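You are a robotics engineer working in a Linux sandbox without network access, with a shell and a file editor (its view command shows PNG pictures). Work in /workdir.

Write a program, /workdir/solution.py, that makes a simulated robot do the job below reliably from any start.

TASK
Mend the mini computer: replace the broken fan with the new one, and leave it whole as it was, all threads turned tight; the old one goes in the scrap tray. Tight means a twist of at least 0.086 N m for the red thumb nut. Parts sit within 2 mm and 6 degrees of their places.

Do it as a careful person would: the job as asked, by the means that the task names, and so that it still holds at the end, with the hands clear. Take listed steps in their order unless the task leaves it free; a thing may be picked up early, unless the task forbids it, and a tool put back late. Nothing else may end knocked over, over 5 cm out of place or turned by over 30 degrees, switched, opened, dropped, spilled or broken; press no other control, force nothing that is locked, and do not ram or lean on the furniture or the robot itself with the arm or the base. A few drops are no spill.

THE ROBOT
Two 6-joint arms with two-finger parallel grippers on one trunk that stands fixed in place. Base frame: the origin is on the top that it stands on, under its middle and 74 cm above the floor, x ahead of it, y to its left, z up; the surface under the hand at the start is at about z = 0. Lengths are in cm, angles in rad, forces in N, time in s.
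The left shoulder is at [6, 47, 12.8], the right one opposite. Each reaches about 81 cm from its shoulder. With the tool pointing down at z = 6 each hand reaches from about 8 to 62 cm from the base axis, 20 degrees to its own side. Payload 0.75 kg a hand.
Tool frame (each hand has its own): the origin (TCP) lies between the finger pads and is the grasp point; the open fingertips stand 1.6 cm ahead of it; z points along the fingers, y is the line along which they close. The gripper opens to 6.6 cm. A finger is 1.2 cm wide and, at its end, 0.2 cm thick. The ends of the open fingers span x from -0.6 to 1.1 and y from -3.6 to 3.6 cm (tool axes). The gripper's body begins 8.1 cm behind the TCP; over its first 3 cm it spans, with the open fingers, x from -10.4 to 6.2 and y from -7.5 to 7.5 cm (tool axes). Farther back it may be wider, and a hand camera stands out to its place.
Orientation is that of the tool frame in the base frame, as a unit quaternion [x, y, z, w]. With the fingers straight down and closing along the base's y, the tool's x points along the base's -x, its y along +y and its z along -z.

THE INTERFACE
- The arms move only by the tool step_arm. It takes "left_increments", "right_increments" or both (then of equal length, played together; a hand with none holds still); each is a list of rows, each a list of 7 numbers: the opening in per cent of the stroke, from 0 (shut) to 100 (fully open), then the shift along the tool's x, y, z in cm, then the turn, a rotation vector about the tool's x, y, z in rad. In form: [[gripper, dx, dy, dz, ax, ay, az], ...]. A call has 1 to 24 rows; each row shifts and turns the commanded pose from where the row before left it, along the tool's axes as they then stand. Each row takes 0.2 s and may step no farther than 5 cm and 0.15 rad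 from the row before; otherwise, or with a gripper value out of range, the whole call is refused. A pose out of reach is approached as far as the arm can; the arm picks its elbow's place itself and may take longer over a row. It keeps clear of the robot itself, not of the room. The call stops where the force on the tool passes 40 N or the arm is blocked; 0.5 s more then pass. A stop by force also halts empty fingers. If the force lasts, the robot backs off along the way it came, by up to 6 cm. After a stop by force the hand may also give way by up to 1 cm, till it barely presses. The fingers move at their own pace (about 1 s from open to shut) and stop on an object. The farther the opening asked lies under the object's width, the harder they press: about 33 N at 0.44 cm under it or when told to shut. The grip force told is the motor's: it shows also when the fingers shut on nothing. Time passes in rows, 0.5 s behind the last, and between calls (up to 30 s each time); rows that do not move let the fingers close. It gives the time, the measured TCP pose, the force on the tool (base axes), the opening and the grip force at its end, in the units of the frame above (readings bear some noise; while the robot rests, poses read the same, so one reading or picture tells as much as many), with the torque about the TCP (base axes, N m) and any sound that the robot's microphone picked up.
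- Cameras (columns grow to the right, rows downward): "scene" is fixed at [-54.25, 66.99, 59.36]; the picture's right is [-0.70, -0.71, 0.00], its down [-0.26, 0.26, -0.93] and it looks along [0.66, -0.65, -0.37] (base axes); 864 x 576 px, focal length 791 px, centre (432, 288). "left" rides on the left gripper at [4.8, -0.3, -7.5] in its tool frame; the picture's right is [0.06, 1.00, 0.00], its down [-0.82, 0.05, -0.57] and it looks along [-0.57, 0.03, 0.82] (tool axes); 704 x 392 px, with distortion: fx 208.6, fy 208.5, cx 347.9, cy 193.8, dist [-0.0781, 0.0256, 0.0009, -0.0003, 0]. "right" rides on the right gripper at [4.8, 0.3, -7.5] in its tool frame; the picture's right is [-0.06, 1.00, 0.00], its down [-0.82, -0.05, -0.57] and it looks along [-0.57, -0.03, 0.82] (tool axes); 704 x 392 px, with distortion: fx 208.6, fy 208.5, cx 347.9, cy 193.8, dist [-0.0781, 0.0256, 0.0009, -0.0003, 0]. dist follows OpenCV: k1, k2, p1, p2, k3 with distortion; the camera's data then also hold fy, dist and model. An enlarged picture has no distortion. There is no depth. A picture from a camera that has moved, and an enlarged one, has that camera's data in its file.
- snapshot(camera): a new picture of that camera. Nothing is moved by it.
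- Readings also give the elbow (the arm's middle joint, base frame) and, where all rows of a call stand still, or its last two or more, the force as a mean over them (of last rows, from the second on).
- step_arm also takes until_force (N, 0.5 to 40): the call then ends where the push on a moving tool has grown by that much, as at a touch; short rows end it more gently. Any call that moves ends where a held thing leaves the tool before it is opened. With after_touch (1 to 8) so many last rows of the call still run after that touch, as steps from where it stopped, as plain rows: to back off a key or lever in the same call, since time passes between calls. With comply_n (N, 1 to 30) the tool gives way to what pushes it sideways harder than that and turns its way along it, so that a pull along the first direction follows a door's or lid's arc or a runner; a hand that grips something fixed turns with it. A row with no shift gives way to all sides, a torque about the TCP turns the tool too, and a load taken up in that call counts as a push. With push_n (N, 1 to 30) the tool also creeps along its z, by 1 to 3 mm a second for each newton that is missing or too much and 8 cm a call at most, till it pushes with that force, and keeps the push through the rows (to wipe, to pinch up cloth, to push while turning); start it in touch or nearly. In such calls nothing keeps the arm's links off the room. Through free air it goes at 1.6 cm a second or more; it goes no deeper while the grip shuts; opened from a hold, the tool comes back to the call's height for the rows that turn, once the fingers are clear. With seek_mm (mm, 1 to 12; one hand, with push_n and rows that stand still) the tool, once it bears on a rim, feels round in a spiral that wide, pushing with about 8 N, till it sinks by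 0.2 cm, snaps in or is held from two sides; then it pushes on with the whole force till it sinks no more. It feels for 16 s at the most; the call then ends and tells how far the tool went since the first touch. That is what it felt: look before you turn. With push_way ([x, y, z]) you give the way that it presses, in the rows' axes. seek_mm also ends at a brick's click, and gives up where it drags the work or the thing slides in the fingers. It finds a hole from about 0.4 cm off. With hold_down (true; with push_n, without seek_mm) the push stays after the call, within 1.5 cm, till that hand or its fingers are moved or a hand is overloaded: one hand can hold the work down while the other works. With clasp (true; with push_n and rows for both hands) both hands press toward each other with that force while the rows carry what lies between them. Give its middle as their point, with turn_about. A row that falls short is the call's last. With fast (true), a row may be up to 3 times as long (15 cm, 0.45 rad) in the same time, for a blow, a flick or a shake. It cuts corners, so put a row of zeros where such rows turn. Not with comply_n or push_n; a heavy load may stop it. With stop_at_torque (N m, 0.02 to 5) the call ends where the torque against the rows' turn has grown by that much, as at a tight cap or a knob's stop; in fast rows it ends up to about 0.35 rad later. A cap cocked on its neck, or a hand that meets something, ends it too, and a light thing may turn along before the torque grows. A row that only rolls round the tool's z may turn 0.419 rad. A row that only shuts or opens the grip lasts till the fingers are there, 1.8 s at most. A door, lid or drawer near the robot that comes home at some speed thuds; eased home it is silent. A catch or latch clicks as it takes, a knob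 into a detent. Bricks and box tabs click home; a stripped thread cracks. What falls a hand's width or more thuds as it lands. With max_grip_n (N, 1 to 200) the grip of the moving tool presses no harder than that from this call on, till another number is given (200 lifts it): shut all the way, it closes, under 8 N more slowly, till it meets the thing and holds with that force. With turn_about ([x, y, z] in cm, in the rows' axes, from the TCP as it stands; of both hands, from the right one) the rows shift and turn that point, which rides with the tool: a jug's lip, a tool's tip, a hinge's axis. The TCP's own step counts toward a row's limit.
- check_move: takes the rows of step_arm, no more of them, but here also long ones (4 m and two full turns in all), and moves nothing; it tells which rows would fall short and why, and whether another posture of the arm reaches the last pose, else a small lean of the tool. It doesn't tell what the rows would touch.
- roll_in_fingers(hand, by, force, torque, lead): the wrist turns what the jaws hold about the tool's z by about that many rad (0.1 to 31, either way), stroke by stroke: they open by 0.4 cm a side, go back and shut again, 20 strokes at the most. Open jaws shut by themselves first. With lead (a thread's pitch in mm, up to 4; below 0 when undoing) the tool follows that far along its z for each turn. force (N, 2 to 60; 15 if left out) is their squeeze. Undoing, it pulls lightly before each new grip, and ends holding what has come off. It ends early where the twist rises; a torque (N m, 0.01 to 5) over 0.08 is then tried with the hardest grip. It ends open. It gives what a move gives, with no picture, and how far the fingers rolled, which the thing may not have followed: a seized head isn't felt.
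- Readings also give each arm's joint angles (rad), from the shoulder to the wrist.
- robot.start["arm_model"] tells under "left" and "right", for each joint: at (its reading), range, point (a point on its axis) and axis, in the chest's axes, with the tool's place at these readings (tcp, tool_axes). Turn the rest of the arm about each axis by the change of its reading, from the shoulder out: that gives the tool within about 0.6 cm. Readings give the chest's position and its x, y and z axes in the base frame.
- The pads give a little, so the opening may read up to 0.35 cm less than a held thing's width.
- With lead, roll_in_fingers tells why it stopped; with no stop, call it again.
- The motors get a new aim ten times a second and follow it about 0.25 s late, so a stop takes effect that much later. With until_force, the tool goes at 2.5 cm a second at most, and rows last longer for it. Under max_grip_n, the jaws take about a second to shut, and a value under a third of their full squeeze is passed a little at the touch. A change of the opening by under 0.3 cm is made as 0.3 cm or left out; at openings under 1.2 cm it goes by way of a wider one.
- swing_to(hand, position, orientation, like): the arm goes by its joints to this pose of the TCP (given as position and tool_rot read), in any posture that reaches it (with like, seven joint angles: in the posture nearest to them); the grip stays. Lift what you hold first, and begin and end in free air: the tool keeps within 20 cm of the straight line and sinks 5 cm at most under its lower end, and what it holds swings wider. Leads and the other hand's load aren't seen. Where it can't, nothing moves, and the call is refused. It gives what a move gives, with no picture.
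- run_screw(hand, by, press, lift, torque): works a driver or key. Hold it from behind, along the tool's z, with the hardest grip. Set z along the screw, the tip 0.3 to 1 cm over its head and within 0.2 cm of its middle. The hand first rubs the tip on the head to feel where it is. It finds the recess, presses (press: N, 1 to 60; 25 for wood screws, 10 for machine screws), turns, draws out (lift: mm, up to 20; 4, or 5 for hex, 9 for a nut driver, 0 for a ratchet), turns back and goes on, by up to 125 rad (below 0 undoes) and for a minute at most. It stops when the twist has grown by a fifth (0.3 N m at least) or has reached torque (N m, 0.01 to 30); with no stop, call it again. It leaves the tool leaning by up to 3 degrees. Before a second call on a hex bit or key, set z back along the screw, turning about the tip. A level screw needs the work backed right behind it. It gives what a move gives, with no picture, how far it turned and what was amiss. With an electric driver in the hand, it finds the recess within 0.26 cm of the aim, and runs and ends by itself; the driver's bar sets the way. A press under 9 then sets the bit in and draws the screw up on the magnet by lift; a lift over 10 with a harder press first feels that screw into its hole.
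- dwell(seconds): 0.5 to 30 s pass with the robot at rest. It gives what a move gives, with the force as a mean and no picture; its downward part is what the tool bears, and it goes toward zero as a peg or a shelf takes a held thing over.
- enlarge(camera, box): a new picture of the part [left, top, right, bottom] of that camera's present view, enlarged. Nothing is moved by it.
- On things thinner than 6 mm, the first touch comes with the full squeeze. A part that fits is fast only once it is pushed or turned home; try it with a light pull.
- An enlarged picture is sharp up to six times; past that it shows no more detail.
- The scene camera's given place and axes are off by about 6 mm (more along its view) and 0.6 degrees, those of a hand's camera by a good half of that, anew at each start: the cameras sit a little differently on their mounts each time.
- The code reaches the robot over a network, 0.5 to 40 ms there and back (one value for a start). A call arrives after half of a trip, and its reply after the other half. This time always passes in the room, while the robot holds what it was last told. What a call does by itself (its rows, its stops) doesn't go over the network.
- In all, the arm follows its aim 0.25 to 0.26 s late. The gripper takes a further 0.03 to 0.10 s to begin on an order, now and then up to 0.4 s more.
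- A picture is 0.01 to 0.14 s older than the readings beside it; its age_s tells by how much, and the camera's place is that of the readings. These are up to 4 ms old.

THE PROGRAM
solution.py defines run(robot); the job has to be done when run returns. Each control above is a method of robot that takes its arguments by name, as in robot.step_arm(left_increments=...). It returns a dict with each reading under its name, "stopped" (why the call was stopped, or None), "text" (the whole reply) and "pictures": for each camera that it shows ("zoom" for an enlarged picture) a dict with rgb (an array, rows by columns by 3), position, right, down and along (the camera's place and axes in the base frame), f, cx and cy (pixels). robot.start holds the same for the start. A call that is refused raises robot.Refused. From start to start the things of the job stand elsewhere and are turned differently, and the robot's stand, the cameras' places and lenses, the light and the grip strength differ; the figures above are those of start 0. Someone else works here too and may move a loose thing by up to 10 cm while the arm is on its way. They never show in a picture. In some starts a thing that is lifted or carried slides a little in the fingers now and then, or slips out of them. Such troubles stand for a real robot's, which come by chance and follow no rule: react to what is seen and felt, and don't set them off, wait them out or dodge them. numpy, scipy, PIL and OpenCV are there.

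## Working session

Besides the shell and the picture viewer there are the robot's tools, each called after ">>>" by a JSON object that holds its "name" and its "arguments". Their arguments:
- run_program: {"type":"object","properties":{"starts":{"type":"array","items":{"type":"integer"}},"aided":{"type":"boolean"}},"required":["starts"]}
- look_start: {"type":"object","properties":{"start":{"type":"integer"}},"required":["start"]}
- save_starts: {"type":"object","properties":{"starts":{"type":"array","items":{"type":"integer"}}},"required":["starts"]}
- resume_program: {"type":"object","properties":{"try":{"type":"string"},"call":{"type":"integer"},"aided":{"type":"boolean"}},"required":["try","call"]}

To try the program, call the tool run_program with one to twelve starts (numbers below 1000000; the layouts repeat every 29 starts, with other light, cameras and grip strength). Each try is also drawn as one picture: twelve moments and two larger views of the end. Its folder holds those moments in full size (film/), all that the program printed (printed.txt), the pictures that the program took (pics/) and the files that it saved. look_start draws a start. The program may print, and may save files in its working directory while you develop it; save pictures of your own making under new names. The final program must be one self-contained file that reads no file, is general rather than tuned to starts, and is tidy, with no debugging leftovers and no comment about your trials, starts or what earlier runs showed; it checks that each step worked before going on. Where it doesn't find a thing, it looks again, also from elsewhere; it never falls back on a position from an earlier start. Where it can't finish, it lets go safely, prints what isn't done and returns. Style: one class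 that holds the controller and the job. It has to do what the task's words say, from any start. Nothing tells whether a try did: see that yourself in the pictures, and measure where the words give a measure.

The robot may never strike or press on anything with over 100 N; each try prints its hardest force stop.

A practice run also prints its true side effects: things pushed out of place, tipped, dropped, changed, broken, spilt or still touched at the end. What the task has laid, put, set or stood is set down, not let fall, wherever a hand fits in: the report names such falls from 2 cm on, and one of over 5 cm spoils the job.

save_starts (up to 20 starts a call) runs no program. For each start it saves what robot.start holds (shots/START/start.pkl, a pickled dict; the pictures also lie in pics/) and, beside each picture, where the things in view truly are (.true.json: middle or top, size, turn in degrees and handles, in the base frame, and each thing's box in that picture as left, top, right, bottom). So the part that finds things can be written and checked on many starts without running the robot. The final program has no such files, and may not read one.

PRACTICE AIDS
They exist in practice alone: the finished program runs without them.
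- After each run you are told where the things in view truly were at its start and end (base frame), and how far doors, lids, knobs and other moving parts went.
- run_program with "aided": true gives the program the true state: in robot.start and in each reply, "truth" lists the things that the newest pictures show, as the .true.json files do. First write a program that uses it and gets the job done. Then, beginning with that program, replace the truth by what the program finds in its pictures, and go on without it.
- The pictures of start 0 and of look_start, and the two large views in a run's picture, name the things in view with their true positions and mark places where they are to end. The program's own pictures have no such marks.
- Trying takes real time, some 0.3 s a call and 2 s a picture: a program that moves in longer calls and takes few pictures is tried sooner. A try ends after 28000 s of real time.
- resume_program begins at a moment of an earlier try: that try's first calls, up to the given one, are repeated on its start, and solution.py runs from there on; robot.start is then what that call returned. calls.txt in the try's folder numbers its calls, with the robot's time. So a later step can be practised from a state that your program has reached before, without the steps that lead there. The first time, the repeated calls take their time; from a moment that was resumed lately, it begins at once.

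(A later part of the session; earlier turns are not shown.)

```bash
cd /workdir && cat dev/see.py
```

```text
    # ------------------------------------------------------------ cameras
    def look(self, eye, points=None):
        """A picture of a hand's or the scene's camera, enlarged around the given points if there are any."""
        if points is None:
            pic = self.robot.snapshot(camera=eye.hand)['pictures'][eye.hand]
            eye.lens = {key: value for key, value in pic.items() if key != 'rgb'}
            eye.size = np.array(np.shape(pic['rgb'])[1::-1])
        if eye is self.scene:
            turn = Rotation.from_matrix(np.transpose([eye.lens[axis] for axis in ('right', 'down', 'along')]))
            camera, fingers = pose(eye.lens['position']) @ eye.turn @ pose(turn=turn.as_rotvec()), []
        else:
            camera = self.tool(eye) @ eye.mount
            fingers = [apply(inv(eye.mount), solid) for solid in finger_solids(self.width(eye))]
        if points is not None:
            u = project(eye.lens, apply(inv(camera), points))
            low, high = np.clip(u.min(0), 0, eye.size - 40), np.clip(u.max(0), 40, eye.size)
            half = eye.size * np.clip(((high - low) / eye.size).max(), 0.19, 0.7) / 2
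            middle = np.clip((low + high) / 2, half, eye.size - half)
            box = [int(v) for v in (*(middle - half), *(middle + half))]
            pic = self.robot.enlarge(camera=eye.hand, box=box)['pictures']['zoom']
        return view_of(pic, camera, fingers)

    def past_load(self, eye, view):
        return hiding(view, [apply(inv(eye.mount) @ eye.hold, eye.held.solid)]) if eye.held else view

    def find_mount(self, arm):
        """Measure from the open fingers where the camera sits on the hand, against another background
        if need be."""
        self.jaws(arm, FULL_OPEN)
        outline, spread = finger_outline(self.width(arm)), (0.4, 0.4, 0.4, 0.003, 0.003, 0.006)
        for roll in (arm.aim[5], 1.2, -1.2, 2.4):
            self.roll(arm, roll)
            arm.mount = MOUNTS[arm.hand]
            for points, step in ((None, 0.55), (apply(self.tool(arm), block(1.5, 3.9, 0, 2.2)), 0.2)):
                view = view_of(self.look(arm, points).pic, None)
                T, share = best_of(fit(view, outline, inv(pose(shift) @ arm.mount), spread, (12, 9, 6, 4, 3, 2, 2))
                                   for shift in product((0, -step, step), repeat=3))
                arm.mount = inv(T) if share else arm.mount
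            print('mount', arm.hand, arm.mount[:3, 3].round(2), np.degrees(turn_of(inv(arm.mount) @ MOUNTS[arm.hand])).round(2), share)  #D
            keep(view, 'mount', T=inv(arm.mount), items=[(outline, inv(arm.mount))])  #D
            if share > 0.8:
                return
        raise RuntimeError(f'the {arm.hand} fingers are not to be seen')

    def gauge(self, arm):
        """Find the errors of an arm's joint readings by looking at the computer from several sides."""
        sightings, arm.doubt = [], 0.08
        for height, side, roll, lean in ((19, 0, 0, 0), (15, 0, 0, 0), (16, 4, -0.8, 0), (16, -4, 0.8, 0),
                                         (12, 0, 1.5, 0), (12, 0, -2.0, 0), (15, 0, 0, 0.6)):
            if lean and arm is self.worker:
                continue
            self.travel(arm, self.over_computer(arm, height, side, roll, lean))
            if not sightings:
                self.find_mount(arm)
            view = self.see_computer(arm, 1.2 if sightings else 6.0)
            sightings.append((self.joints(arm), arm.mount @ view.computer))
            self.pc, misfit = self.fit_offsets(arm, sightings)
            arm.doubt = 0.02
        if misfit > 2.5:
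            raise RuntimeError(f'the views of the {arm.hand} camera do not agree')
        arm.doubt, arm.pc = GAUGED, self.pc

    def over_computer(self, arm, height, side, roll, lean):
        """A tool pose that points at the computer's top, leaning at least as far as the arm's reach needs."""
        middle = level(*self.pc[:2, 3], 8, self.bearing(arm, self.pc))
        for tilt in np.arange(lean, 1.0, 0.05):
            goal = middle @ pose(turn=(0, -tilt, 0)) @ level(abs(side) / 2, side, height - 8 + 4 * tilt, roll) @ DOWN
            if not self.excess(arm, goal).any():
                break
        return goal

    def fit_offsets(self, arm, sightings):
        """Fit the joints' offsets so that all sightings show the computer level and at one place.
        Gives that pose, and the mean misfit in units of the sightings' scatter."""
        top, last = level(0, 0, 7.0), yaw_of(self.pc)

        def seen(offset):
            tops = [forward(arm, q + offset)[0] @ T @ top for q, T in sightings]
            return np.array([(*T[:2, 3], last + wrap(yaw_of(T) - last), T[2, 3] - top[2, 3], *T[:2, 2]) for T in tops])

        def misses(offset):
            found, q = seen(offset), sightings[0][0]
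            found[:, :3] -= found[:, :3].mean(0)
            tip = (forward(arm, q + offset)[0] - forward(arm, q)[0])[:3, 3]
            return np.r_[offset / 0.07, tip / 0.7, (found / (0.04, 0.04, 0.004, 0.05, 0.005, 0.005)).ravel()]
        result = least_squares(misses, arm.offset, loss='soft_l1')
        arm.offset = result.x
        x, y, yaw = np.median(seen(arm.offset)[:, :3], 0)
        print('  offsets', np.degrees(arm.offset).round(2), np.abs(result.fun[9:]).mean().round(2))  #D
        return level(x, y, 0, yaw), np.abs(result.fun[9:]).mean()

    def align_arms(self):
        """Correct each arm's turn about its shoulder, which its own views cannot show, so that both
        arms see the computer at one place."""
        left, right = self.arms
        lever = 30.0
        sweeps = [np.r_[np.cross(UP, arm.pc[:3, 3] - arm.shoulder)[:2], lever] for arm in self.arms]
        gap = np.r_[(right.pc - left.pc)[:2, 3], lever * wrap(yaw_of(right.pc) - yaw_of(left.pc))]
        for arm, turn in zip(self.arms, np.linalg.lstsq(np.c_[sweeps[0], -sweeps[1]], gap, rcond=None)[0]):
            arm.offset[0] += turn * arm.axes[0, 2]
            arm.pc = level(*arm.shoulder, turn) @ pose(-arm.shoulder) @ arm.pc
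            print('  aligned', arm.hand, np.degrees(turn).round(2), arm.pc[:2, 3], np.degrees(yaw_of(arm.pc)).round(2))  #D

    def align_scene(self):
        """Correct the scene camera's direction by where it shows the computer."""
        self.withdraw()
        seen, share = best_of(self.scan(self.scene, self.computer(True), self.computer()), 0.65)
        if share > 0.65:
            shown, true = (apply(T, (0, 0, self.stack_top())) - self.scene.lens['position'] for T in (seen, self.pc))
            self.scene.turn = pose(turn=np.cross(shown, true) / (shown @ true)) @ self.scene.turn
            print('  scene', np.degrees(turn_of(self.scene.turn)))  #D

    # ------------------------------------------------------------ the computer as it now is
    def seat(self, thing):
        """Where a thing belongs in the computer's frame."""
        below = [] if thing is self.old_fan or thing is self.new_fan else [self.new_fan, self.filter, self.guard]
        seat = level(0, 0, SINK_TOP + sum(plate.height for plate in takewhile(lambda plate: plate is not thing, below)))
        return seat if thing.stud is None else seat @ pose(thing.stud)

    def plates(self):
        """The plates that are on the studs, from the bottom up."""
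        return [thing for thing in self.things if thing.place is not None and thing.stud is None]

    def stack_top(self):
        return max([SINK_TOP] + [plate.place[2, 3] + plate.height for plate in self.plates()])

    def computer(self, case_only=False):
        """The model of the computer with all that is on it."""
        plates, top = self.plates(), self.stack_top()
        tall = studs_above(top) + [apply(nut.place, nut.solid) for nut in self.nuts if nut.place is not None]
        model = SimpleNamespace(height=CASE_TOP, parts=[(CASE, tall + [block(2.85, 2.85, CASE_TOP, top)])], cell=0.1,
                                hue=None, period=np.pi, solid=CASE_SOLID, frame=np.eye(4))
        if not plates:
            model.parts.append((SINK, tall))
        elif not case_only:
            model.height, model.cell = top, plates[-1].cell
            model.parts.insert(0, (moved(plates[-1].place, plates[-1].parts[0][0]), tall))
        return model

    # ------------------------------------------------------------ searching
    def scan(self, eye, outer, model, thing=None, heights=(0.0,)):
        """Search a camera's whole picture for the outer model resting at one of the heights, and check the
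        likely places against the full one.  Yields poses and their shares of edges."""
        view = self.past_load(eye, self.look(eye))
        keep(view, 'scan')  #D
        cell = 2.2 * outer.cell
        yaws = np.arange(0, outer.period + 0.01, 1.5 * cell / outer.solid[:, :2].max())
        for height in heights:
            guesses = [guess for guess, _ in matches(view, outer, level(18, 0, height), 42, yaws, cell, 10, 2.0)
                       if self.supported(guess) and self.vacant(thing, guess @ inv(model.frame))]
            for guess in guesses[:3]:
                yield self.confirm(eye, model, thing, guess)

    def confirm(self, eye, model, thing, guess):
        """Check a guess in an enlarged picture.  Gives the pose and its share of edges; what is not seen to
        lean is taken to lie level at the guess's height, on the line of sight."""
        view = self.past_load(eye, self.look(eye, apply(guess, model.solid * 1.2 + np.sign(model.solid))))
        turns = np.arange(12 if tilt_of(model.frame) else 1) * np.pi / 12
        T, share = best_of((locate(view, model, guess @ level(0, 0, 0, turn), 1.0, eye.doubt) for turn in turns), 0.9)
        keep(view, 'scan', T=T, items=[(p, T) for p, _ in model.parts] if T is not None else [])  #D
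        print('  scan', eye.hand, len(VIEWS) - 1, getattr(thing, 'name', 'pc'), len(turns), guess[:3, 3], round(share, 2), *((view.camera @ T)[:3, 3], np.degrees(tilt_of(view.camera @ T)).round(1)) if share else '')  #D
        if not share or (eye.doubt <= GAUGED and not self.vacant(thing, view.camera @ T @ inv(model.frame))):
            return None, 0.0
        found = view.camera @ T
        if eye.doubt > GAUGED or tilt_of(found) < LEANING:
            top = apply(found, (0, 0, model.height))
            sight = top - view.camera[:3, 3]
            top += sight * (guess[2, 3] + model.height - top[2]) / sight[2]
            found = level(*top[:2], guess[2, 3], yaw_of(found))
        return found @ inv(model.frame), share

    def scan_leaning(self, arm, plate):
        """Search around the place where a plate was lost, for one that has not come to lie flat."""
        view = self.past_load(arm, self.look(arm, apply(flat(plate.pose), block(8, 8, 0, 8))))
        found, share = best_of(((T, share) for T, share in leaning_fits(view, plate, plate.pose[:2, 3], 7)
                                if self.vacant(plate, T) and apply(T, plate.solid)[:, 2].min() > -0.6), 0.8)
        keep(view, 'lean', last=plate.pose, items=[(plate.parts[0][0], inv(view.camera) @ found)] if share else [])  #D
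        print('  leaning', len(VIEWS) - 1, round(share, 2), *(found[:3, 3], np.degrees(tilt_of(found)).round(1)) if share else '')  #D
        return found, share

    def vacant(self, thing, T):
        """Whether a part could be at that pose, for all that is known of the other things."""
        if thing is None or thing is self.tray:
            return True
        taken = [(self.pc @ other.place, other.solid) for other in self.things if other.place is not None]
        taken += [(other.pose, other.solid) for other in self.things
                  if other.pose is not None and not other.astray and other is not self.tray]
        taken += [(self.pc, CASE_SOLID), (self.pc, block(HALF, HALF, 0, SINK_TOP))]
        return room(apply(T, (0, 0, thing.height - 0.2)), taken + MAST) > 0.08

    def supported(self, T):
        """Whether a level thing at that pose would rest on the table or the computer."""
        return T[2, 3] < 1 or room(T[:3, 3], [(self.pc, CASE_SOLID if T[2, 3] < SINK_TOP else STACK_SOLID)]) < 0.5

    def viewpoints(self, arm, last):
        """Bring a camera to one place after another: around the last known pose, then all over the table."""
        if last is not None:
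            over = level(*last[:2, 3], 21, self.bearing(arm, last))
            for ahead, side in ((3, 0), (-6, 4), (10, -4)):
                self.travel(arm, over @ level(ahead, side, 0) @ DOWN)
                yield arm
        self.withdraw()
        yield self.scene
        for x, eye in product((24, 10, 37), self.arms):
            self.travel(eye, level(x, 0.35 * eye.shoulder[1], 30) @ DOWN)
            yield eye

    def find_computer(self):
        found, share = best_of((seen for eye in self.viewpoints(self.worker, self.pc)
                                for seen in self.scan(eye, self.computer(True), self.computer())), 0.65)
        if share <= 0.65:
            raise RuntimeError('the computer is not to be seen')
        self.pc, self.lost = facing(found, FRONTWARD if self.pc is None else yaw_of(self.pc), np.pi), False
        self.choose_worker()

    def choose_worker(self):
        self.worker, self.helper = sorted(self.arms, key=lambda arm: max(
            self.distance(arm, self.pc @ pose(stud)) for stud in STUDS))

    def sightings(self, arm, thing):
        """Possible poses of a loose thing, from one viewpoint after another.  One that is astray may have been
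        moved, or have fallen on the table or the computer."""
        fallen = thing.astray and thing is not self.tray
        for eye in self.viewpoints(arm, thing.pose):
            for face in thing.faces[:1 + fallen]:
                yield from self.scan(eye, face, face, thing, (0.0, CASE_TOP, self.stack_top())[:1 + 2 * fallen])
            if fallen and eye is arm and thing.stud is None:
                yield self.scan_leaning(arm, thing)

    def find(self, arm, thing):
        found, share = best_of(self.sightings(arm, thing), 0.78)
        if share < 0.65:
            raise RuntimeError(f'the {thing.name} is not to be seen')
        thing.pose, thing.astray = facing(found, yaw_of(thing.pose) if thing.astray else 0.0, thing.period), False
        place = facing(inv(self.pc) @ found, 0.0, thing.period)
        off = apply(place, holes_of(thing)) - apply(self.seat(thing), holes_of(thing))
        if place[2, 3] > SINK_TOP - 0.5 and np.hypot(*off[:, :2].T).max() < 0.7 and tilt_of(place) < 0.25:
            thing.pose, thing.place = None, place

    # ------------------------------------------------------------ measuring
    def see_computer(self, arm, reach=0.8, case_only=False):
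        """Measure where the computer is, which should be within reach of where it was."""
        view = self.look(arm, apply(self.pc, np.vstack([block(3 + reach, 3 + reach, 6, 9), block(5, 5, 4, 4)])))
        model, bare = self.computer(case_only), self.past_load(arm, view)
        T, share = track(bare, model, inv(view.camera) @ righted(self.pc, model.height),
                         (0.3, 0.3, 0.3, arm.doubt, arm.doubt, 0.05), (10, 8, 5, 3, 2, 2))
        if share < 0.8:
            print('  tracking', share)  #D
            T, share = best_of([(T, share), locate(bare, model, flat(self.pc), reach, arm.doubt)])
        keep(bare, 'pc', T=T, items=[(p, T) for p, _ in model.parts] if share else [])  #D
        if share < 0.6:
            self.lost = True
            raise RuntimeError('the computer is not where it was')
        self.pc, view.computer = view.camera @ T, T
        print(' pc', len(VIEWS) - 1, round(share, 2), apply(self.pc, (0, 0, 7.8)), np.degrees([yaw_of(self.pc), tilt_of(self.pc)]))  #D
        return view

    def past_studs(self, view, plate, place):
        return hiding(view, [apply(view.computer, stud) for stud in studs_above(place[2, 3] + plate.height)])

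    def see_plate(self, arm, plate, reach=0.8):
        """Measure how the top plate sits on the studs; it may have sunk or tipped since it was last seen."""
        view = self.see_computer(arm, reach, True)
        across = np.array([1, -1, 0]) / np.sqrt(2)
        guesses = [plate.place] + [
            level(0, 0, height, yaw_of(plate.place)) @ pose(turn=tip * across) for tip in (0, 0.1, -0.1, 0.2, -0.2)
            for height in np.arange(self.seat(plate)[2, 3], STUD_TOP + 0.5, 0.3)]
        T, share = best_of((track(self.past_studs(view, plate, guess), plate, view.computer @ guess,
                                  (0.2, 0.2, 0.2, 0.05, 0.05, 0.05)) for guess in guesses), 0.85)
        keep(view, 'plate', T=T, items=[(plate.parts[0][0], T)] if share else [])  #D
        if share < 0.65:
            plate.pose, plate.place, plate.astray = flat(self.pc @ plate.place), None, True
            raise RuntimeError(f'the {plate.name} is not on the studs')
        plate.place = inv(view.computer) @ T
        print(' plate', len(VIEWS) - 1, round(share, 2), (twist(inv(self.seat(plate)) @ plate.place) * MM).round(1))  #D

    def see_nut(self, arm, nut):
        """Measure how far a nut on its stud stands above its seat."""
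        view, (x, y, seat) = self.see_computer(arm), self.seat(nut)[:3, 3]
        T, share = best_of((fit(view, NUT, view.computer @ level(x, y, height), (0.04, 0.04, 0.3, 0.002, 0.002, 0.002))
                            for height in (nut.place[2, 3], *(seat + np.arange(0, 0.9, 0.2)))), 0.75)
        print('  nut', (inv(view.computer @ level(x, y, seat)) @ T)[:3, 3] if share else None, round(share, 2))  #D
        if share < 0.5:
            nut.pose, nut.place, nut.astray = flat(self.pc @ nut.place), None, True
            raise RuntimeError('a thumb nut is not on its stud')
        nut.place = level(x, y, (inv(view.computer) @ T)[2, 3])
        return nut.place[2, 3] - seat

    def see_load(self, arm, view=None):
        """Measure how the held thing lies in the fingers, where it may have slid."""
        thing = arm.held
        if not self.holds(arm, thing, arm.hold):
            raise RuntimeError(f'the {thing.name} has slipped from the fingers')
        if tilt_of(arm.hold @ DOWN) > 0.7:    # its top is turned from the camera
            return
        view = view or self.look(arm, apply(self.tool(arm) @ arm.hold, block(3.2, 3.2, 0, 1.5)))
        if thing.place is not None:
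            view = self.past_studs(view, thing, thing.place)
        middle = pose((PAD, 0, TIP - thing.bite / 2))
        guesses = (inv(arm.mount) @ middle @ pose((x, 0, z), (0, turn, 0)) @ inv(middle) @ arm.hold
                   for turn, x, z in product((0, 0.1, -0.1, 0.25, -0.25), (0, 0.3, -0.3, 0.6, -0.6), (0, 0.3)))
        T, share = best_of((track(view, thing, guess, (0.2, 0.2, 0.2, 0.06, 0.06, 0.02), (8, 6, 4, 3, 2, 2))
                            for guess in guesses), 0.8)
        keep(view, 'load', T=T, items=[(thing.parts[0][0], T)] if share else [])  #D
        if share < 0.6:
            raise RuntimeError(f'the {thing.name} is not to be seen in the fingers')
        print(' load', len(VIEWS) - 1, round(share, 2), (twist(inv(arm.hold) @ arm.mount @ T) * MM).round(1))  #D
        arm.hold = arm.mount @ T

    def see_loose(self, arm, thing, reach):
        """Measure where a loose thing lies, which should be within reach of where it was."""
        face = face_of(thing)
        half, last = max(face.solid[:, :2].max() + reach + 0.5, 3.5), thing.pose @ face.frame
        view = self.past_load(arm, self.look(arm, apply(last, block(half, half, 0, face.height))))
        T, share = locate(view, face, last, reach, arm.doubt)
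        keep(view, 'loose', T=T, items=[(face.parts[0][0], T)] if T is not None else [])  #D
        print(' loose', len(VIEWS) - 1, round(share, 2), (twist(inv(last) @ view.camera @ T) * MM).round(1) if share else '')  #D
        if share < 0.6:
            thing.astray = True
            raise RuntimeError(f'the {thing.name} is not where it was')
        thing.pose = view.camera @ T @ inv(face.frame)
        return view

    def size_up(self, arm, thing):
        """Take a first look at a loose thing.  The new fan's struts show if it is upside down, and its blades
        tell its four sides apart."""
        view, face = self.see_loose(arm, thing, 3.0), face_of(thing)
        if thing is self.new_fan and face.height < HALF:
            T = inv(view.camera) @ thing.pose @ face.frame
            marks = [(BLADES, T @ level(0, 0, 0, turn), thing.faces[0]) for turn in QUARTERS]
            marks.append((STRUTS, T, thing.faces[-1]))
            print('  marks', [round(fit(view, *mark[:2], np.full(6, 0.001), (3, 2))[1], 2) for mark in marks])  #D
            _, T, face = max(marks, key=lambda mark: fit(view, *mark[:2], np.full(6, 0.001), (3, 2))[1])
            thing.pose = view.camera @ T @ inv(face.frame)
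        if tilt_of(thing.pose @ face.frame) < LEANING:
            thing.pose = righted(thing.pose @ face.frame, face.height) @ inv(face.frame)
```

```bash
cd /workdir && wc dev/job.py && sed -n 1,420p dev/job.py
```

```text
  545  3146 28477 dev/job.py

    # ------------------------------------------------------------ loose things
    def holds(self, arm, thing, hold):
        return -0.45 < self.width(arm) - span(thing, hold) < 0.1

    def close_on(self, arm, thing, where, force=HARDEST):
        """Shut the fingers on a thing that is at that pose."""
        hold = inv(self.tool(arm)) @ where
        self.jaws(arm, 0, max_grip_n=force)
        print('  shut', self.width(arm), self.now[arm.hand + '_finger_force'], (hold[:3, 3] * 10).round(1))  #D
        if not self.holds(arm, thing, hold):
            raise RuntimeError(f'the fingers missed the {thing.name}')
        hold[1, 3] = 0
        arm.held, arm.hold, thing.pose = thing, hold, None

    def let_go(self, arm):
        arm.held = None
        self.jaws(arm, min(self.width(arm) + 1.3, FULL_OPEN))

    def best_grip(self, arm, thing):
        """The tool's pose in the frame of a loose thing: square to its top if there is room, else such that it
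        can be put down upright; unlike those that have missed it; and for a plate that is to be fitted, such
        as suits the computer too."""
        face, fitting = face_of(thing), thing.stud is None and thing is not self.old_fan and arm is self.worker

        def merit(grip):
            goal, hold = thing.pose @ grip, inv(grip)
            value = (self.ease(arm, goal, span(thing, hold), thing) - 3 * askew(hold) - 3 * landing(thing, hold)[0]
                     - 2 * sum(np.linalg.norm(turn_of(inv(missed) @ goal)) < 0.2 for missed in thing.missed))
            if fitting and not askew(hold):
                value += (grip[:3, 0] @ thing.binding > 0) + self.comfort(arm, self.pc @ self.seat(thing) @ grip)
            return value
        return max((grip_on(face, yaw, thing.binding * (fitting and not pitch and face is thing.faces[0]), pitch)
                    for yaw, pitch in product(face.yaws, (0, 0.3, -0.3, -0.55, PITCHES[1]))), key=merit)

    def go_for(self, arm, thing, back):
        """Open the hand for the best grip on a loose thing and bring it that far short of it.  Gives the grip."""
        grip = self.best_grip(arm, thing)
        print('  grip tilt', np.degrees(tilt_of(thing.pose)).round(1), 'hold', np.degrees(tilt_of(grip @ DOWN)).round(), 'tool', np.degrees(tilt_of(thing.pose @ grip @ DOWN)).round(), span(thing, inv(grip)), round(self.ease(arm, thing.pose @ grip, span(thing, inv(grip)), thing), 2), round(self.comfort(arm, thing.pose @ grip), 2))  #D
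        self.jaws(arm, min(span(thing, inv(grip)) + 1.6, FULL_OPEN))
        thing.missed.append(thing.pose @ grip)
        self.travel(arm, thing.pose @ grip @ level(0, 0, -back))
        return grip

    def pick_up(self, arm, thing):
        self.go_for(arm, thing, CLEAR - 2)
        thing.missed.pop()
        self.size_up(arm, thing)
        grip = self.go_for(arm, thing, 3.5)
        self.see_loose(arm, thing, 1.0)
        self.settle(arm, thing.pose @ grip @ level(0, 0, -1.5), 0.3, 0.3)
        self.see_loose(arm, thing, 0.5)
        self.settle(arm, thing.pose @ grip, 0.12, 0.1)
        self.close_on(arm, thing, thing.pose)
        thing.missed.clear()
        self.rise(arm, self.aimed(arm)[2, 3] + 2.5)
        self.see_load(arm)

    def lay(self, arm, spots, but=None):
        """Put the held thing down on the easiest of those level frames, as nearly upright as it can be."""
        thing, (_, tipped, rest) = arm.held, landing(arm.held, arm.hold)
        spot = max(spots, key=lambda T: self.ease(arm, T @ tipped @ inv(arm.hold), self.width(arm), but))
        print('  lay', spot[:2, 3], np.degrees([tilt_of(tipped), tilt_of(rest), tilt_of(tipped @ inv(arm.hold) @ DOWN)]).round(), round(self.ease(arm, spot @ tipped @ inv(arm.hold), self.width(arm), but), 2))  #D
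        self.travel(arm, level(0, 0, 3.5) @ spot @ tipped @ inv(arm.hold))
        with suppress(RuntimeError):
            self.see_load(arm)
        goal = spot @ tipped @ inv(arm.hold)
        self.move(arm, level(0, 0, 1.5) @ goal, 0.7)
        self.settle(arm, level(0, 0, 1.2) @ goal, 0.3, 0.3)
        self.move(arm, level(0, 0, -0.4) @ goal, 0.15)
        for _ in range(3):
            if (self.tool(arm) - goal)[2, 3] > 0.25:
                self.dip(arm, 0.4)
        print('  down', (twist(inv(goal) @ self.tool(arm)) * MM).round(1), self.lift(arm))  #D
        if (self.tool(arm) - goal)[2, 3] > 0.6 or not self.holds(arm, thing, arm.hold):
            self.fixtures.append((spot, block(3, 3, 0, 2)))
            raise RuntimeError(f'the {thing.name} did not get down to its spot')
        thing.pose = spot @ rest
        self.let_go(arm)
        self.rise(arm, goal[2, 3] + 4.5)

    def set_down(self, arm, shared=False):
        """Put the held thing on a free spot of the table."""
        spot = self.free_spot(shared)
        self.lay(arm, [spot @ level(0, 0, 0, yaw) for yaw in TWELFTHS])

    def arm_for(self, spot, rather):
        """That arm if it reaches the spot, else the nearer one."""
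        return min(self.arms, key=lambda arm: max(self.distance(arm, spot), 56.5) - 0.5 * (arm is rather))

    def fetch(self, arm, thing):
        """Get a loose thing square into that hand.  What the other hand alone reaches, and what cannot be
        taken the right way as it lies, is first set down on a free spot."""
        for _ in range(10):
            holder = arm if arm.held is thing else self.other(arm)
            if holder.held is not thing:
                self.pick_up(self.arm_for(thing.pose, arm), thing)
            elif holder is not arm or askew(arm.hold):
                self.set_down(holder, shared=holder is self.helper or arm is self.helper)
            else:
                return
        raise RuntimeError(f'the {thing.name} is not to be taken the right way')

    # ------------------------------------------------------------ holding the computer down
    def plan_hold(self, plate):
        """Choose the worker's grip on a plate together with the point, bearing and roll at which the helper
        presses on the case: clear of everything, and so that a pull on the plate cannot tip the case."""
        spots = np.array([(x, y, CASE_TOP) for x, y in product(np.arange(-4.8, 4.9, 0.6), repeat=2)
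                          if max(abs(x), abs(y)) > 3.5])
        edge = CASE_SOLID.max(0)[:2]
        pull = np.min([((CASE_WEIGHT + HOLD_FORCE) * edge - s * HOLD_FORCE * spots[:, :2])
                       / (edge - s * plate.binding[:2]) for s in (1, -1)], (0, 2))
        spots, pull = apply(self.pc, spots[pull > 20]), pull[pull > 20]
        grips = [grip_on(plate, yaw, plate.binding) for yaw in QUARTERS]
        tools = [self.pc @ plate.place @ grip for grip in grips]
        choices = [(grip, tool, self.comfort(self.worker, tool)) for grip, tool in zip(grips, tools)]
        swept = [np.vstack([solid, solid - (0, 0, 8)]) for solid in hand_solids(5.5)]
        hand, best = hand_points(0), (-np.inf,)
        doubt = 0.07 * np.linalg.norm(hand - (PAD, 0, TIP), axis=1)
        for spin, roll in product(np.arange(-0.8, 0.81, 0.2), (0, 0.5, -0.5)):
            bearing = self.bearing(self.helper, self.pc) + spin
            path = np.array([apply(pressing((0, 0, 0), bearing, roll, back), hand) for back in (0, 0.4, 1)])
            fixed = np.array([self.room_over_case(path + spot, doubt > 0.35) for spot in spots])
            for k, (grip, tool, comfort) in product(np.nonzero(fixed > 0.2)[0], choices):
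                bound = 0.5 * min(pull[k], 28) + 0.05 * pull[k] - abs(spin) - abs(roll) + comfort
                if bound + 10 * min(fixed[k], 0.8) + 1.5 > best[0]:
                    gap = min(fixed[k], (room(path + spots[k], [(tool, solid) for solid in swept]) - doubt).min())
                    merit = bound + 10 * min(gap, 0.8) + min(gap, 1.5)
                    if merit > best[0]:
                        best = (merit, grip, spots[k], bearing, roll)
                        note = (apply(inv(self.pc), spots[k]).round(1), 'spin', round(spin, 1), 'roll', roll, 'gap', round(gap, 2), 'fixed', fixed[k].round(2), 'pull', pull[k].round(1), round(yaw_of(grip @ DOWN), 2), round(comfort, 2))  #D
        if len(best) == 1:
            raise RuntimeError('there is no room to hold the computer down')
        print('  plan', *note)  #D
        return best[1:]

    def room_over_case(self, points, body):
        """The room that points of the pressing hand have; only those of its body must clear the case.
        Whatever stands behind the computer is given a wide berth."""
        behind = apply(self.pc, CASE_SOLID)[:, 0].max() + 2 + 0.5 * points[..., 2] - points[..., 0]
        return min(room(points[:, body], [(self.pc, CASE_SOLID)]).min(), room(points, MAST).min() - 4,
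                   room(points, self.obstacles([STACK_SOLID])).min(), behind.min())

    def hold_down(self, *press):
        """Press on the case with the helper's shut fingers, the wrist bent back to keep the hand low."""
        arm, point, outset = self.helper, press[0], pressing(*press, 1)
        wrist = pose(apply(outset, WRIST))
        self.jaws(arm, 0, max_grip_n=8)
        self.cross(arm, level(*wrist[:2, 3], 19, self.bearing(arm, wrist)) @ DOWN)
        arm.parked, self.way_back = False, [arm.aim]
        self.swing(arm, self.aim_for(arm, outset, np.r_[arm.aim[:3], 0, -0.8, 0]))
        for back in (0.6, 0.2):
            self.way_back.append(arm.aim)
            self.move(arm, pressing(*press, back), 1.0)
        self.settle(arm, pressing(*press, 0.15), 0.25, 0.3)
        self.way_back.append(arm.aim)
        goal, force = level(0, 0, -0.4) @ pressing(*press, 0), 0.0
        self.move(arm, goal, 0.3)
        for _ in range(14):
            goal[:2, 3] -= 0.7 * (apply(self.tool(arm), (TIP_NEAR, 0, TIP)) - point)[:2]
            force += np.clip(HOLD_FORCE - self.lift(arm), 2, 5)
            q = self.aim_for(arm, goal)
            self.glide(arm, q - force * give(arm, q, point)[0], 3)
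            print('  press', (apply(self.tool(arm), (TIP_NEAR, 0, TIP)) - point).round(2), self.now[arm.hand + '_ft_force'], self.lift(arm))  #D
            if self.lift(arm) > HOLD_FORCE - 1.5 or np.linalg.norm(self.now[arm.hand + '_ft_force']) > HOLD_FORCE + 1.5:
                return
        raise RuntimeError('the computer is not held down')

    def let_up(self):
        while len(self.way_back) > 1:
            self.glide(self.helper, self.way_back.pop(), 10)
        if self.way_back:
            self.swing(self.helper, self.way_back[0])
            self.way_back = []

    # ------------------------------------------------------------ on the studs
    def on_studs(self, thing, height):
        """A thing's place at that height.  A plate is kept a little lower at the stud on which it binds,
        so that it binds there alone."""
        if thing.stud is not None:
            return level(*thing.stud[:2], height)
        tip = 0.028 * np.clip((height - self.seat(thing)[2, 3]) / 0.8, 0, 1)
        pivot = thing.binding + (0, 0, thing.height / 2)
        return pose(pivot + (0, 0, height), tip * np.cross(UP, thing.binding) / np.hypot(2, 2)) @ pose(-pivot)

    def see_both(self):
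        """Where the thing in the worker's hand is in the computer's frame, from one picture of both."""
        arm = self.worker
        view = self.see_computer(arm, case_only=arm.held.place is not None)
        self.see_load(arm, view)
        return inv(arm.mount @ view.computer) @ arm.hold

    def take_plate(self, plate, grip):
        """Grip the top plate on the studs, leaning as it leans if the arm reaches so far."""
        arm = self.worker

        def tool_at(above):
            goal = level(0, 0, above) @ self.pc @ plate.place @ grip
            return righted(goal @ DOWN, -TIP) @ DOWN if self.excess(arm, goal).any() else goal
        self.jaws(arm, FULL_OPEN)
        self.travel(arm, tool_at(STUD_TOP + 1 - plate.place[2, 3]))
        self.see_plate(arm, plate, 1.5)
        self.move(arm, tool_at(0.8), 0.5)
        self.settle(arm, tool_at(0.5), 0.2, 0.2)
        self.see_plate(arm, plate)
        self.settle(arm, tool_at(0), 0.1, 0.07)
        self.close_on(arm, plate, self.pc @ plate.place)

    def slide(self, plate, end, most):
        """Work the held plate along the studs to a height, step by step, steering it by sight.
        Tells whether it got there with that force at most and without lifting the case."""
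        arm, plate.place = self.worker, self.see_both()
        rest, first, caught, seat = self.pc, arm.hold, -np.inf, self.seat(plate)[2, 3]
        way, fix, pull = np.sign(end - seat - 0.1), np.zeros(6), 0.0
        for _ in range(40):
            height = max(apply(plate.place, plate.binding)[2] + 0.4 * way, seat - 0.15)
            goal = self.pc @ self.on_studs(plate, height) @ inv(arm.hold)
            q = self.aim_for(arm, nudge(goal, fix))
            turns, soft = give(arm, q, apply(self.pc, plate.binding + (0, 0, height)))
            self.heave(arm, q, turns, pull)
            miss = twist(inv(goal) @ self.tool(arm))
            fix -= miss * (0.5, 0.5, 0, 0.5, 0.5, 0.5)
            print('  torques', ((arm.aim - self.joints(arm)) * STIFFNESS).round(1), 'lever', (turns * STIFFNESS).round(2), self.now.get(arm.hand + '_mean force'), self.now[arm.hand + '_wrist_torque'], 'fix', (fix * MM).round(1))  #D
            pull, before = min(pull + miss[2] / soft, 45.0), arm.hold
            plate.place = self.see_both()
            print('  slide', round(pull, 1), 'lift', self.lift(arm), 'studs', apply(plate.place, STUDS)[:, 2].round(2), (twist(plate.place) * MM).round(1), 'miss', (miss * MM).round(1), 'pivot', (twist(inv(first) @ arm.hold) * MM).round(1), 'case', (twist(inv(rest) @ self.pc) * MM).round(1))  #D
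            if way * (end - apply(plate.place, STUDS)[:, 2].min()) < 0.04:
                return True
            # Where the plate keeps tipping in the fingers at one place, the other stud holds it back.
            if way * (inv(before) @ arm.hold)[2, :3] @ plate.binding > 0.05:
                reached = way * apply(plate.place, -plate.binding)[2]
                if reached < caught + 0.25:
                    plate.binding = -plate.binding
                    raise RuntimeError(f'the {plate.name} binds on the other stud')
                caught, pull = reached, np.clip(pull, -6, 6)
            elif tilt_of(inv(first) @ arm.hold) > 0.17:
                raise RuntimeError(f'the {plate.name} has tipped in the fingers')
            lifted = tilt_of(inv(rest) @ self.pc) > 0.03 or (self.pc - rest)[2, 3] > 0.3
            if lifted or max(-way * self.lift(arm), way * pull / 1.7) > most:
                break
        return False

    def lift_off(self, plate):
        """Draw the top plate off the studs; where it sits tight, the helper holds the computer down."""
        grip, *press = self.plan_hold(plate)
        self.take_plate(plate, grip)
        if plate is self.old_fan or not self.slide(plate, STUD_TOP + 0.3, 7):
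            self.relax(self.worker)
            self.hold_down(*press)
            if not self.slide(plate, STUD_TOP + 0.3, 32):
                raise RuntimeError(f'the {plate.name} does not come off')
        plate.place = None
        self.rise(self.worker, CLEAR)
        self.let_up()

    def put_on(self, thing):
        """Bring the held thing over the studs and let their tips into it, hunting about where it is blocked."""
        arm = self.worker
        holes, depth = holes_of(thing), 0.06 if thing.stud is None else 0.15
        if thing.stud is not None:
            arm.hold = arm.hold @ level(0, 0, 0, yaw_of(self.pc @ inv(arm.hold) @ DOWN) - self.bearing(arm, self.pc))

        def tool_at(height):
            return self.pc @ self.on_studs(thing, height) @ inv(arm.hold)
        self.travel(arm, tool_at(STUD_TOP + 3) @ pose((-3.5, 0, 0)))
        self.see_computer(arm, 1.5)
        for outward, sideways in HUNT:
            self.move(arm, self.drawn_in(arm, tool_at(STUD_TOP + 1.2)), 0.7)
            self.settle(arm, tool_at(STUD_TOP + 0.7), 0.15, 0.25)
            self.see_both()
            aside = pose(apply(level(0, 0, 0, self.bearing(arm, self.pc)), (outward, sideways, 0)))
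            q = self.aim_for(arm, aside @ tool_at(STUD_TOP)) + arm.offset
            q[1] += 0.45 / forward(arm, q)[1][2, 1]
            self.settle(arm, forward(arm, q)[0], 0.06, 0.25)
            self.dip(arm, 1.3)
            self.shake(arm, self.lowered(arm, -0.3), 0.5, 8)
            place = self.see_both()
            off = apply(place, holes) - apply(self.on_studs(thing, STUD_TOP), holes)
            print('  dipped', (off * 10).round(1).tolist(), self.lift(arm))  #D
            if off[:, 2].min() < -depth and np.hypot(off[:, 0], off[:, 1]).max() < 0.15:
                thing.place = place
                return
        raise RuntimeError(f'the {thing.name} does not go onto the studs')

    # ------------------------------------------------------------ the nuts
    def over_nut(self, nut, roll, above=0.0):
        """The tool's pose in line with a nut on its stud, the wrist rolled to that angle."""
        goal = self.pc @ level(*nut.stud[:2], nut.place[2, 3] + above) @ grip_on(nut, 0) @ pose((PAD, 0, 0))
        return goal @ level(0, 0, 0, self.aim_for(self.worker, goal)[5] - roll)

    def approach_nut(self, nut):
        arm = self.worker
        arm.held = None
        self.jaws(arm, 2 * NUT_RADIUS + 1.3)
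        self.travel(arm, self.over_nut(nut, 0, 2.5))
        self.see_computer(arm, 1.5)
        self.settle(arm, self.over_nut(nut, 0, 1.4), 0.25, 0.3)

    def take_nut(self, nut, roll, force):
        """Grip a nut on its stud with the wrist rolled to that angle.  Gives its height over its seat."""
        arm = self.worker
        self.roll(arm, roll)
        rise = self.see_nut(arm, nut)
        goal = self.over_nut(nut, roll)
        miss = twist(inv(goal) @ self.tool(arm))
        if np.hypot(*miss[:2]) > 0.09 or abs(miss[2]) > 0.18:
            self.settle(arm, goal, 0.1, 0.18)
        self.close_on(arm, nut, self.pc @ nut.place, force)
        return rise

    def draws_off(self, nut):
        """Tell by a light pull whether the held nut is free of the thread, and if so lift it off."""
        arm, before = self.worker, self.tool(self.worker)[2, 3]
        self.dip(arm, -1.6)
        print('  pull', round(self.tool(arm)[2, 3] - before, 2), self.lift(arm))  #D
        if self.tool(arm)[2, 3] - before < max(0.25, -0.07 * self.lift(arm)):
            self.dip(arm, 1.6)
            return False
        nut.place = None
        self.rise(arm, CLEAR)
        self.see_load(arm)
        return True

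    def unscrew(self, nut):
        """Undo a nut stroke by stroke, till it stands at the thread's end and comes off."""
        arm, rise = self.worker, 0.0
        self.approach_nut(nut)
        for stroke in range(14):
            last, rise = rise, self.take_nut(nut, -ROLL, LIGHT if stroke else HARDEST)
            self.roll(arm, ROLL)
            if (rise > THREAD - 0.04 or THREAD - 0.12 < rise < last + 0.035) and self.draws_off(nut):
                return
            self.let_go(arm)
        raise RuntimeError('a thumb nut does not come off')

    def run_down(self, nut):
        """Spin a nut down its thread with a light grip till it is near its seat."""
        arm = self.worker
        for _ in range(12):
            if self.take_nut(nut, ROLL, LIGHT) < 0.11:
                return self.let_go(arm)
            self.dip(arm, 0.4)
            self.roll(arm, -ROLL)
            self.dip(arm, -0.4)
            self.let_go(arm)
        raise RuntimeError('a thumb nut does not go down its thread')

    def turn_on(self, angle):
        """Roll the worker's wrist the tightening way.  Gives the torque against it, friction included."""
        arm = self.worker
        self.play(arm, [arm.aim - angle * np.eye(6)[5]] * 2)
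        return -forward(arm, self.joints(arm))[0][:3, 2] @ self.now[arm.hand + '_wrist_torque']

    def tighten(self, nut):
        """Turn a nut that is near its seat in small steps till its twist is well over what is asked."""
        arm = self.worker
        self.roll(arm, ROLL)
        friction = np.mean([self.turn_on(0.12) for _ in range(10)][1:])
        print('  friction', round(friction, 3))  #D
        for _ in range(4):
            rise = self.take_nut(nut, ROLL, HARDEST)
            twists, tight = [0.0], False
            while arm.aim[5] > 0.25 - ROLL and not tight:
                twists.append(self.turn_on(0.08 if twists[-1] > 0.05 else 0.25) - friction)
                tight = np.mean(twists[-2:]) > 1.9 * TIGHT or min(twists[-7:]) > 1.2 * TIGHT
            print('  twists', np.round(twists, 2), self.width(arm))  #D
            self.let_go(arm)
            if tight and min(self.see_nut(arm, nut), rise - 0.04) < 0.16:
                print(f'Thumb nut tightened to about {np.mean(twists[-2:]):.2f} N m.')
                return
            if tight:
                self.unscrew(nut)
                raise RuntimeError('a thumb nut had jammed above its seat')
        self.take_nut(nut, 0, HARDEST)
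        if self.draws_off(nut):               # upside down, it slides over the thread
            arm.hold = arm.hold @ nut.faces[-1].frame
        raise RuntimeError('a thumb nut does not get tight')

    # ------------------------------------------------------------ the steps
    def survey(self):
        if self.pc is None:
            self.find_computer()
        for arm in (self.helper, self.worker):
            if arm.pc is None:
                self.gauge(arm)
        self.align_arms()
        self.pc = self.worker.pc
        self.choose_worker()
        self.align_scene()
        for thing in (self.tray, self.new_fan):
            if thing.pose is None:
                self.find(self.helper, thing)

    def take_off(self, thing):
        """Take the top thing off the studs and stand it on the table."""
        if thing.place is not None:
            (self.lift_off if thing.stud is None else self.unscrew)(thing)
            self.set_down(self.worker)

    def scrap(self, fan):
        """Take the fan off the studs and lay it in the tray."""
        def inside():
            return fan.pose is not None and all(np.abs((inv(self.tray.pose) @ fan.pose)[:3, 3]) < (2.7, 3.7, 1.3))
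        if inside():
            return
        if fan.place is not None:
            self.lift_off(fan)
        arm = self.arm_for(self.tray.pose, self.worker)
        self.fetch(arm, fan)
        self.travel(arm, level(*self.tray.pose[:2, 3], 22, self.bearing(arm, self.tray.pose)) @ level(3.5, 0, 0) @ DOWN)
        self.see_loose(arm, self.tray, 3.0)
        turn = yaw_of(inv(arm.hold) @ DOWN)
        self.lay(arm, [flat(self.tray.pose, TRAY_FLOOR) @ level(0, 0, 0, yaw - turn) for yaw in (0, np.pi)], self.tray)
        self.rise(arm, 20)
        self.see_loose(arm, fan, 1.0)
        self.see_loose(arm, self.tray, 1.0)
        if not inside():
            raise RuntimeError(f'the {fan.name} is not in the tray')

    def fit_plate(self, plate):
```

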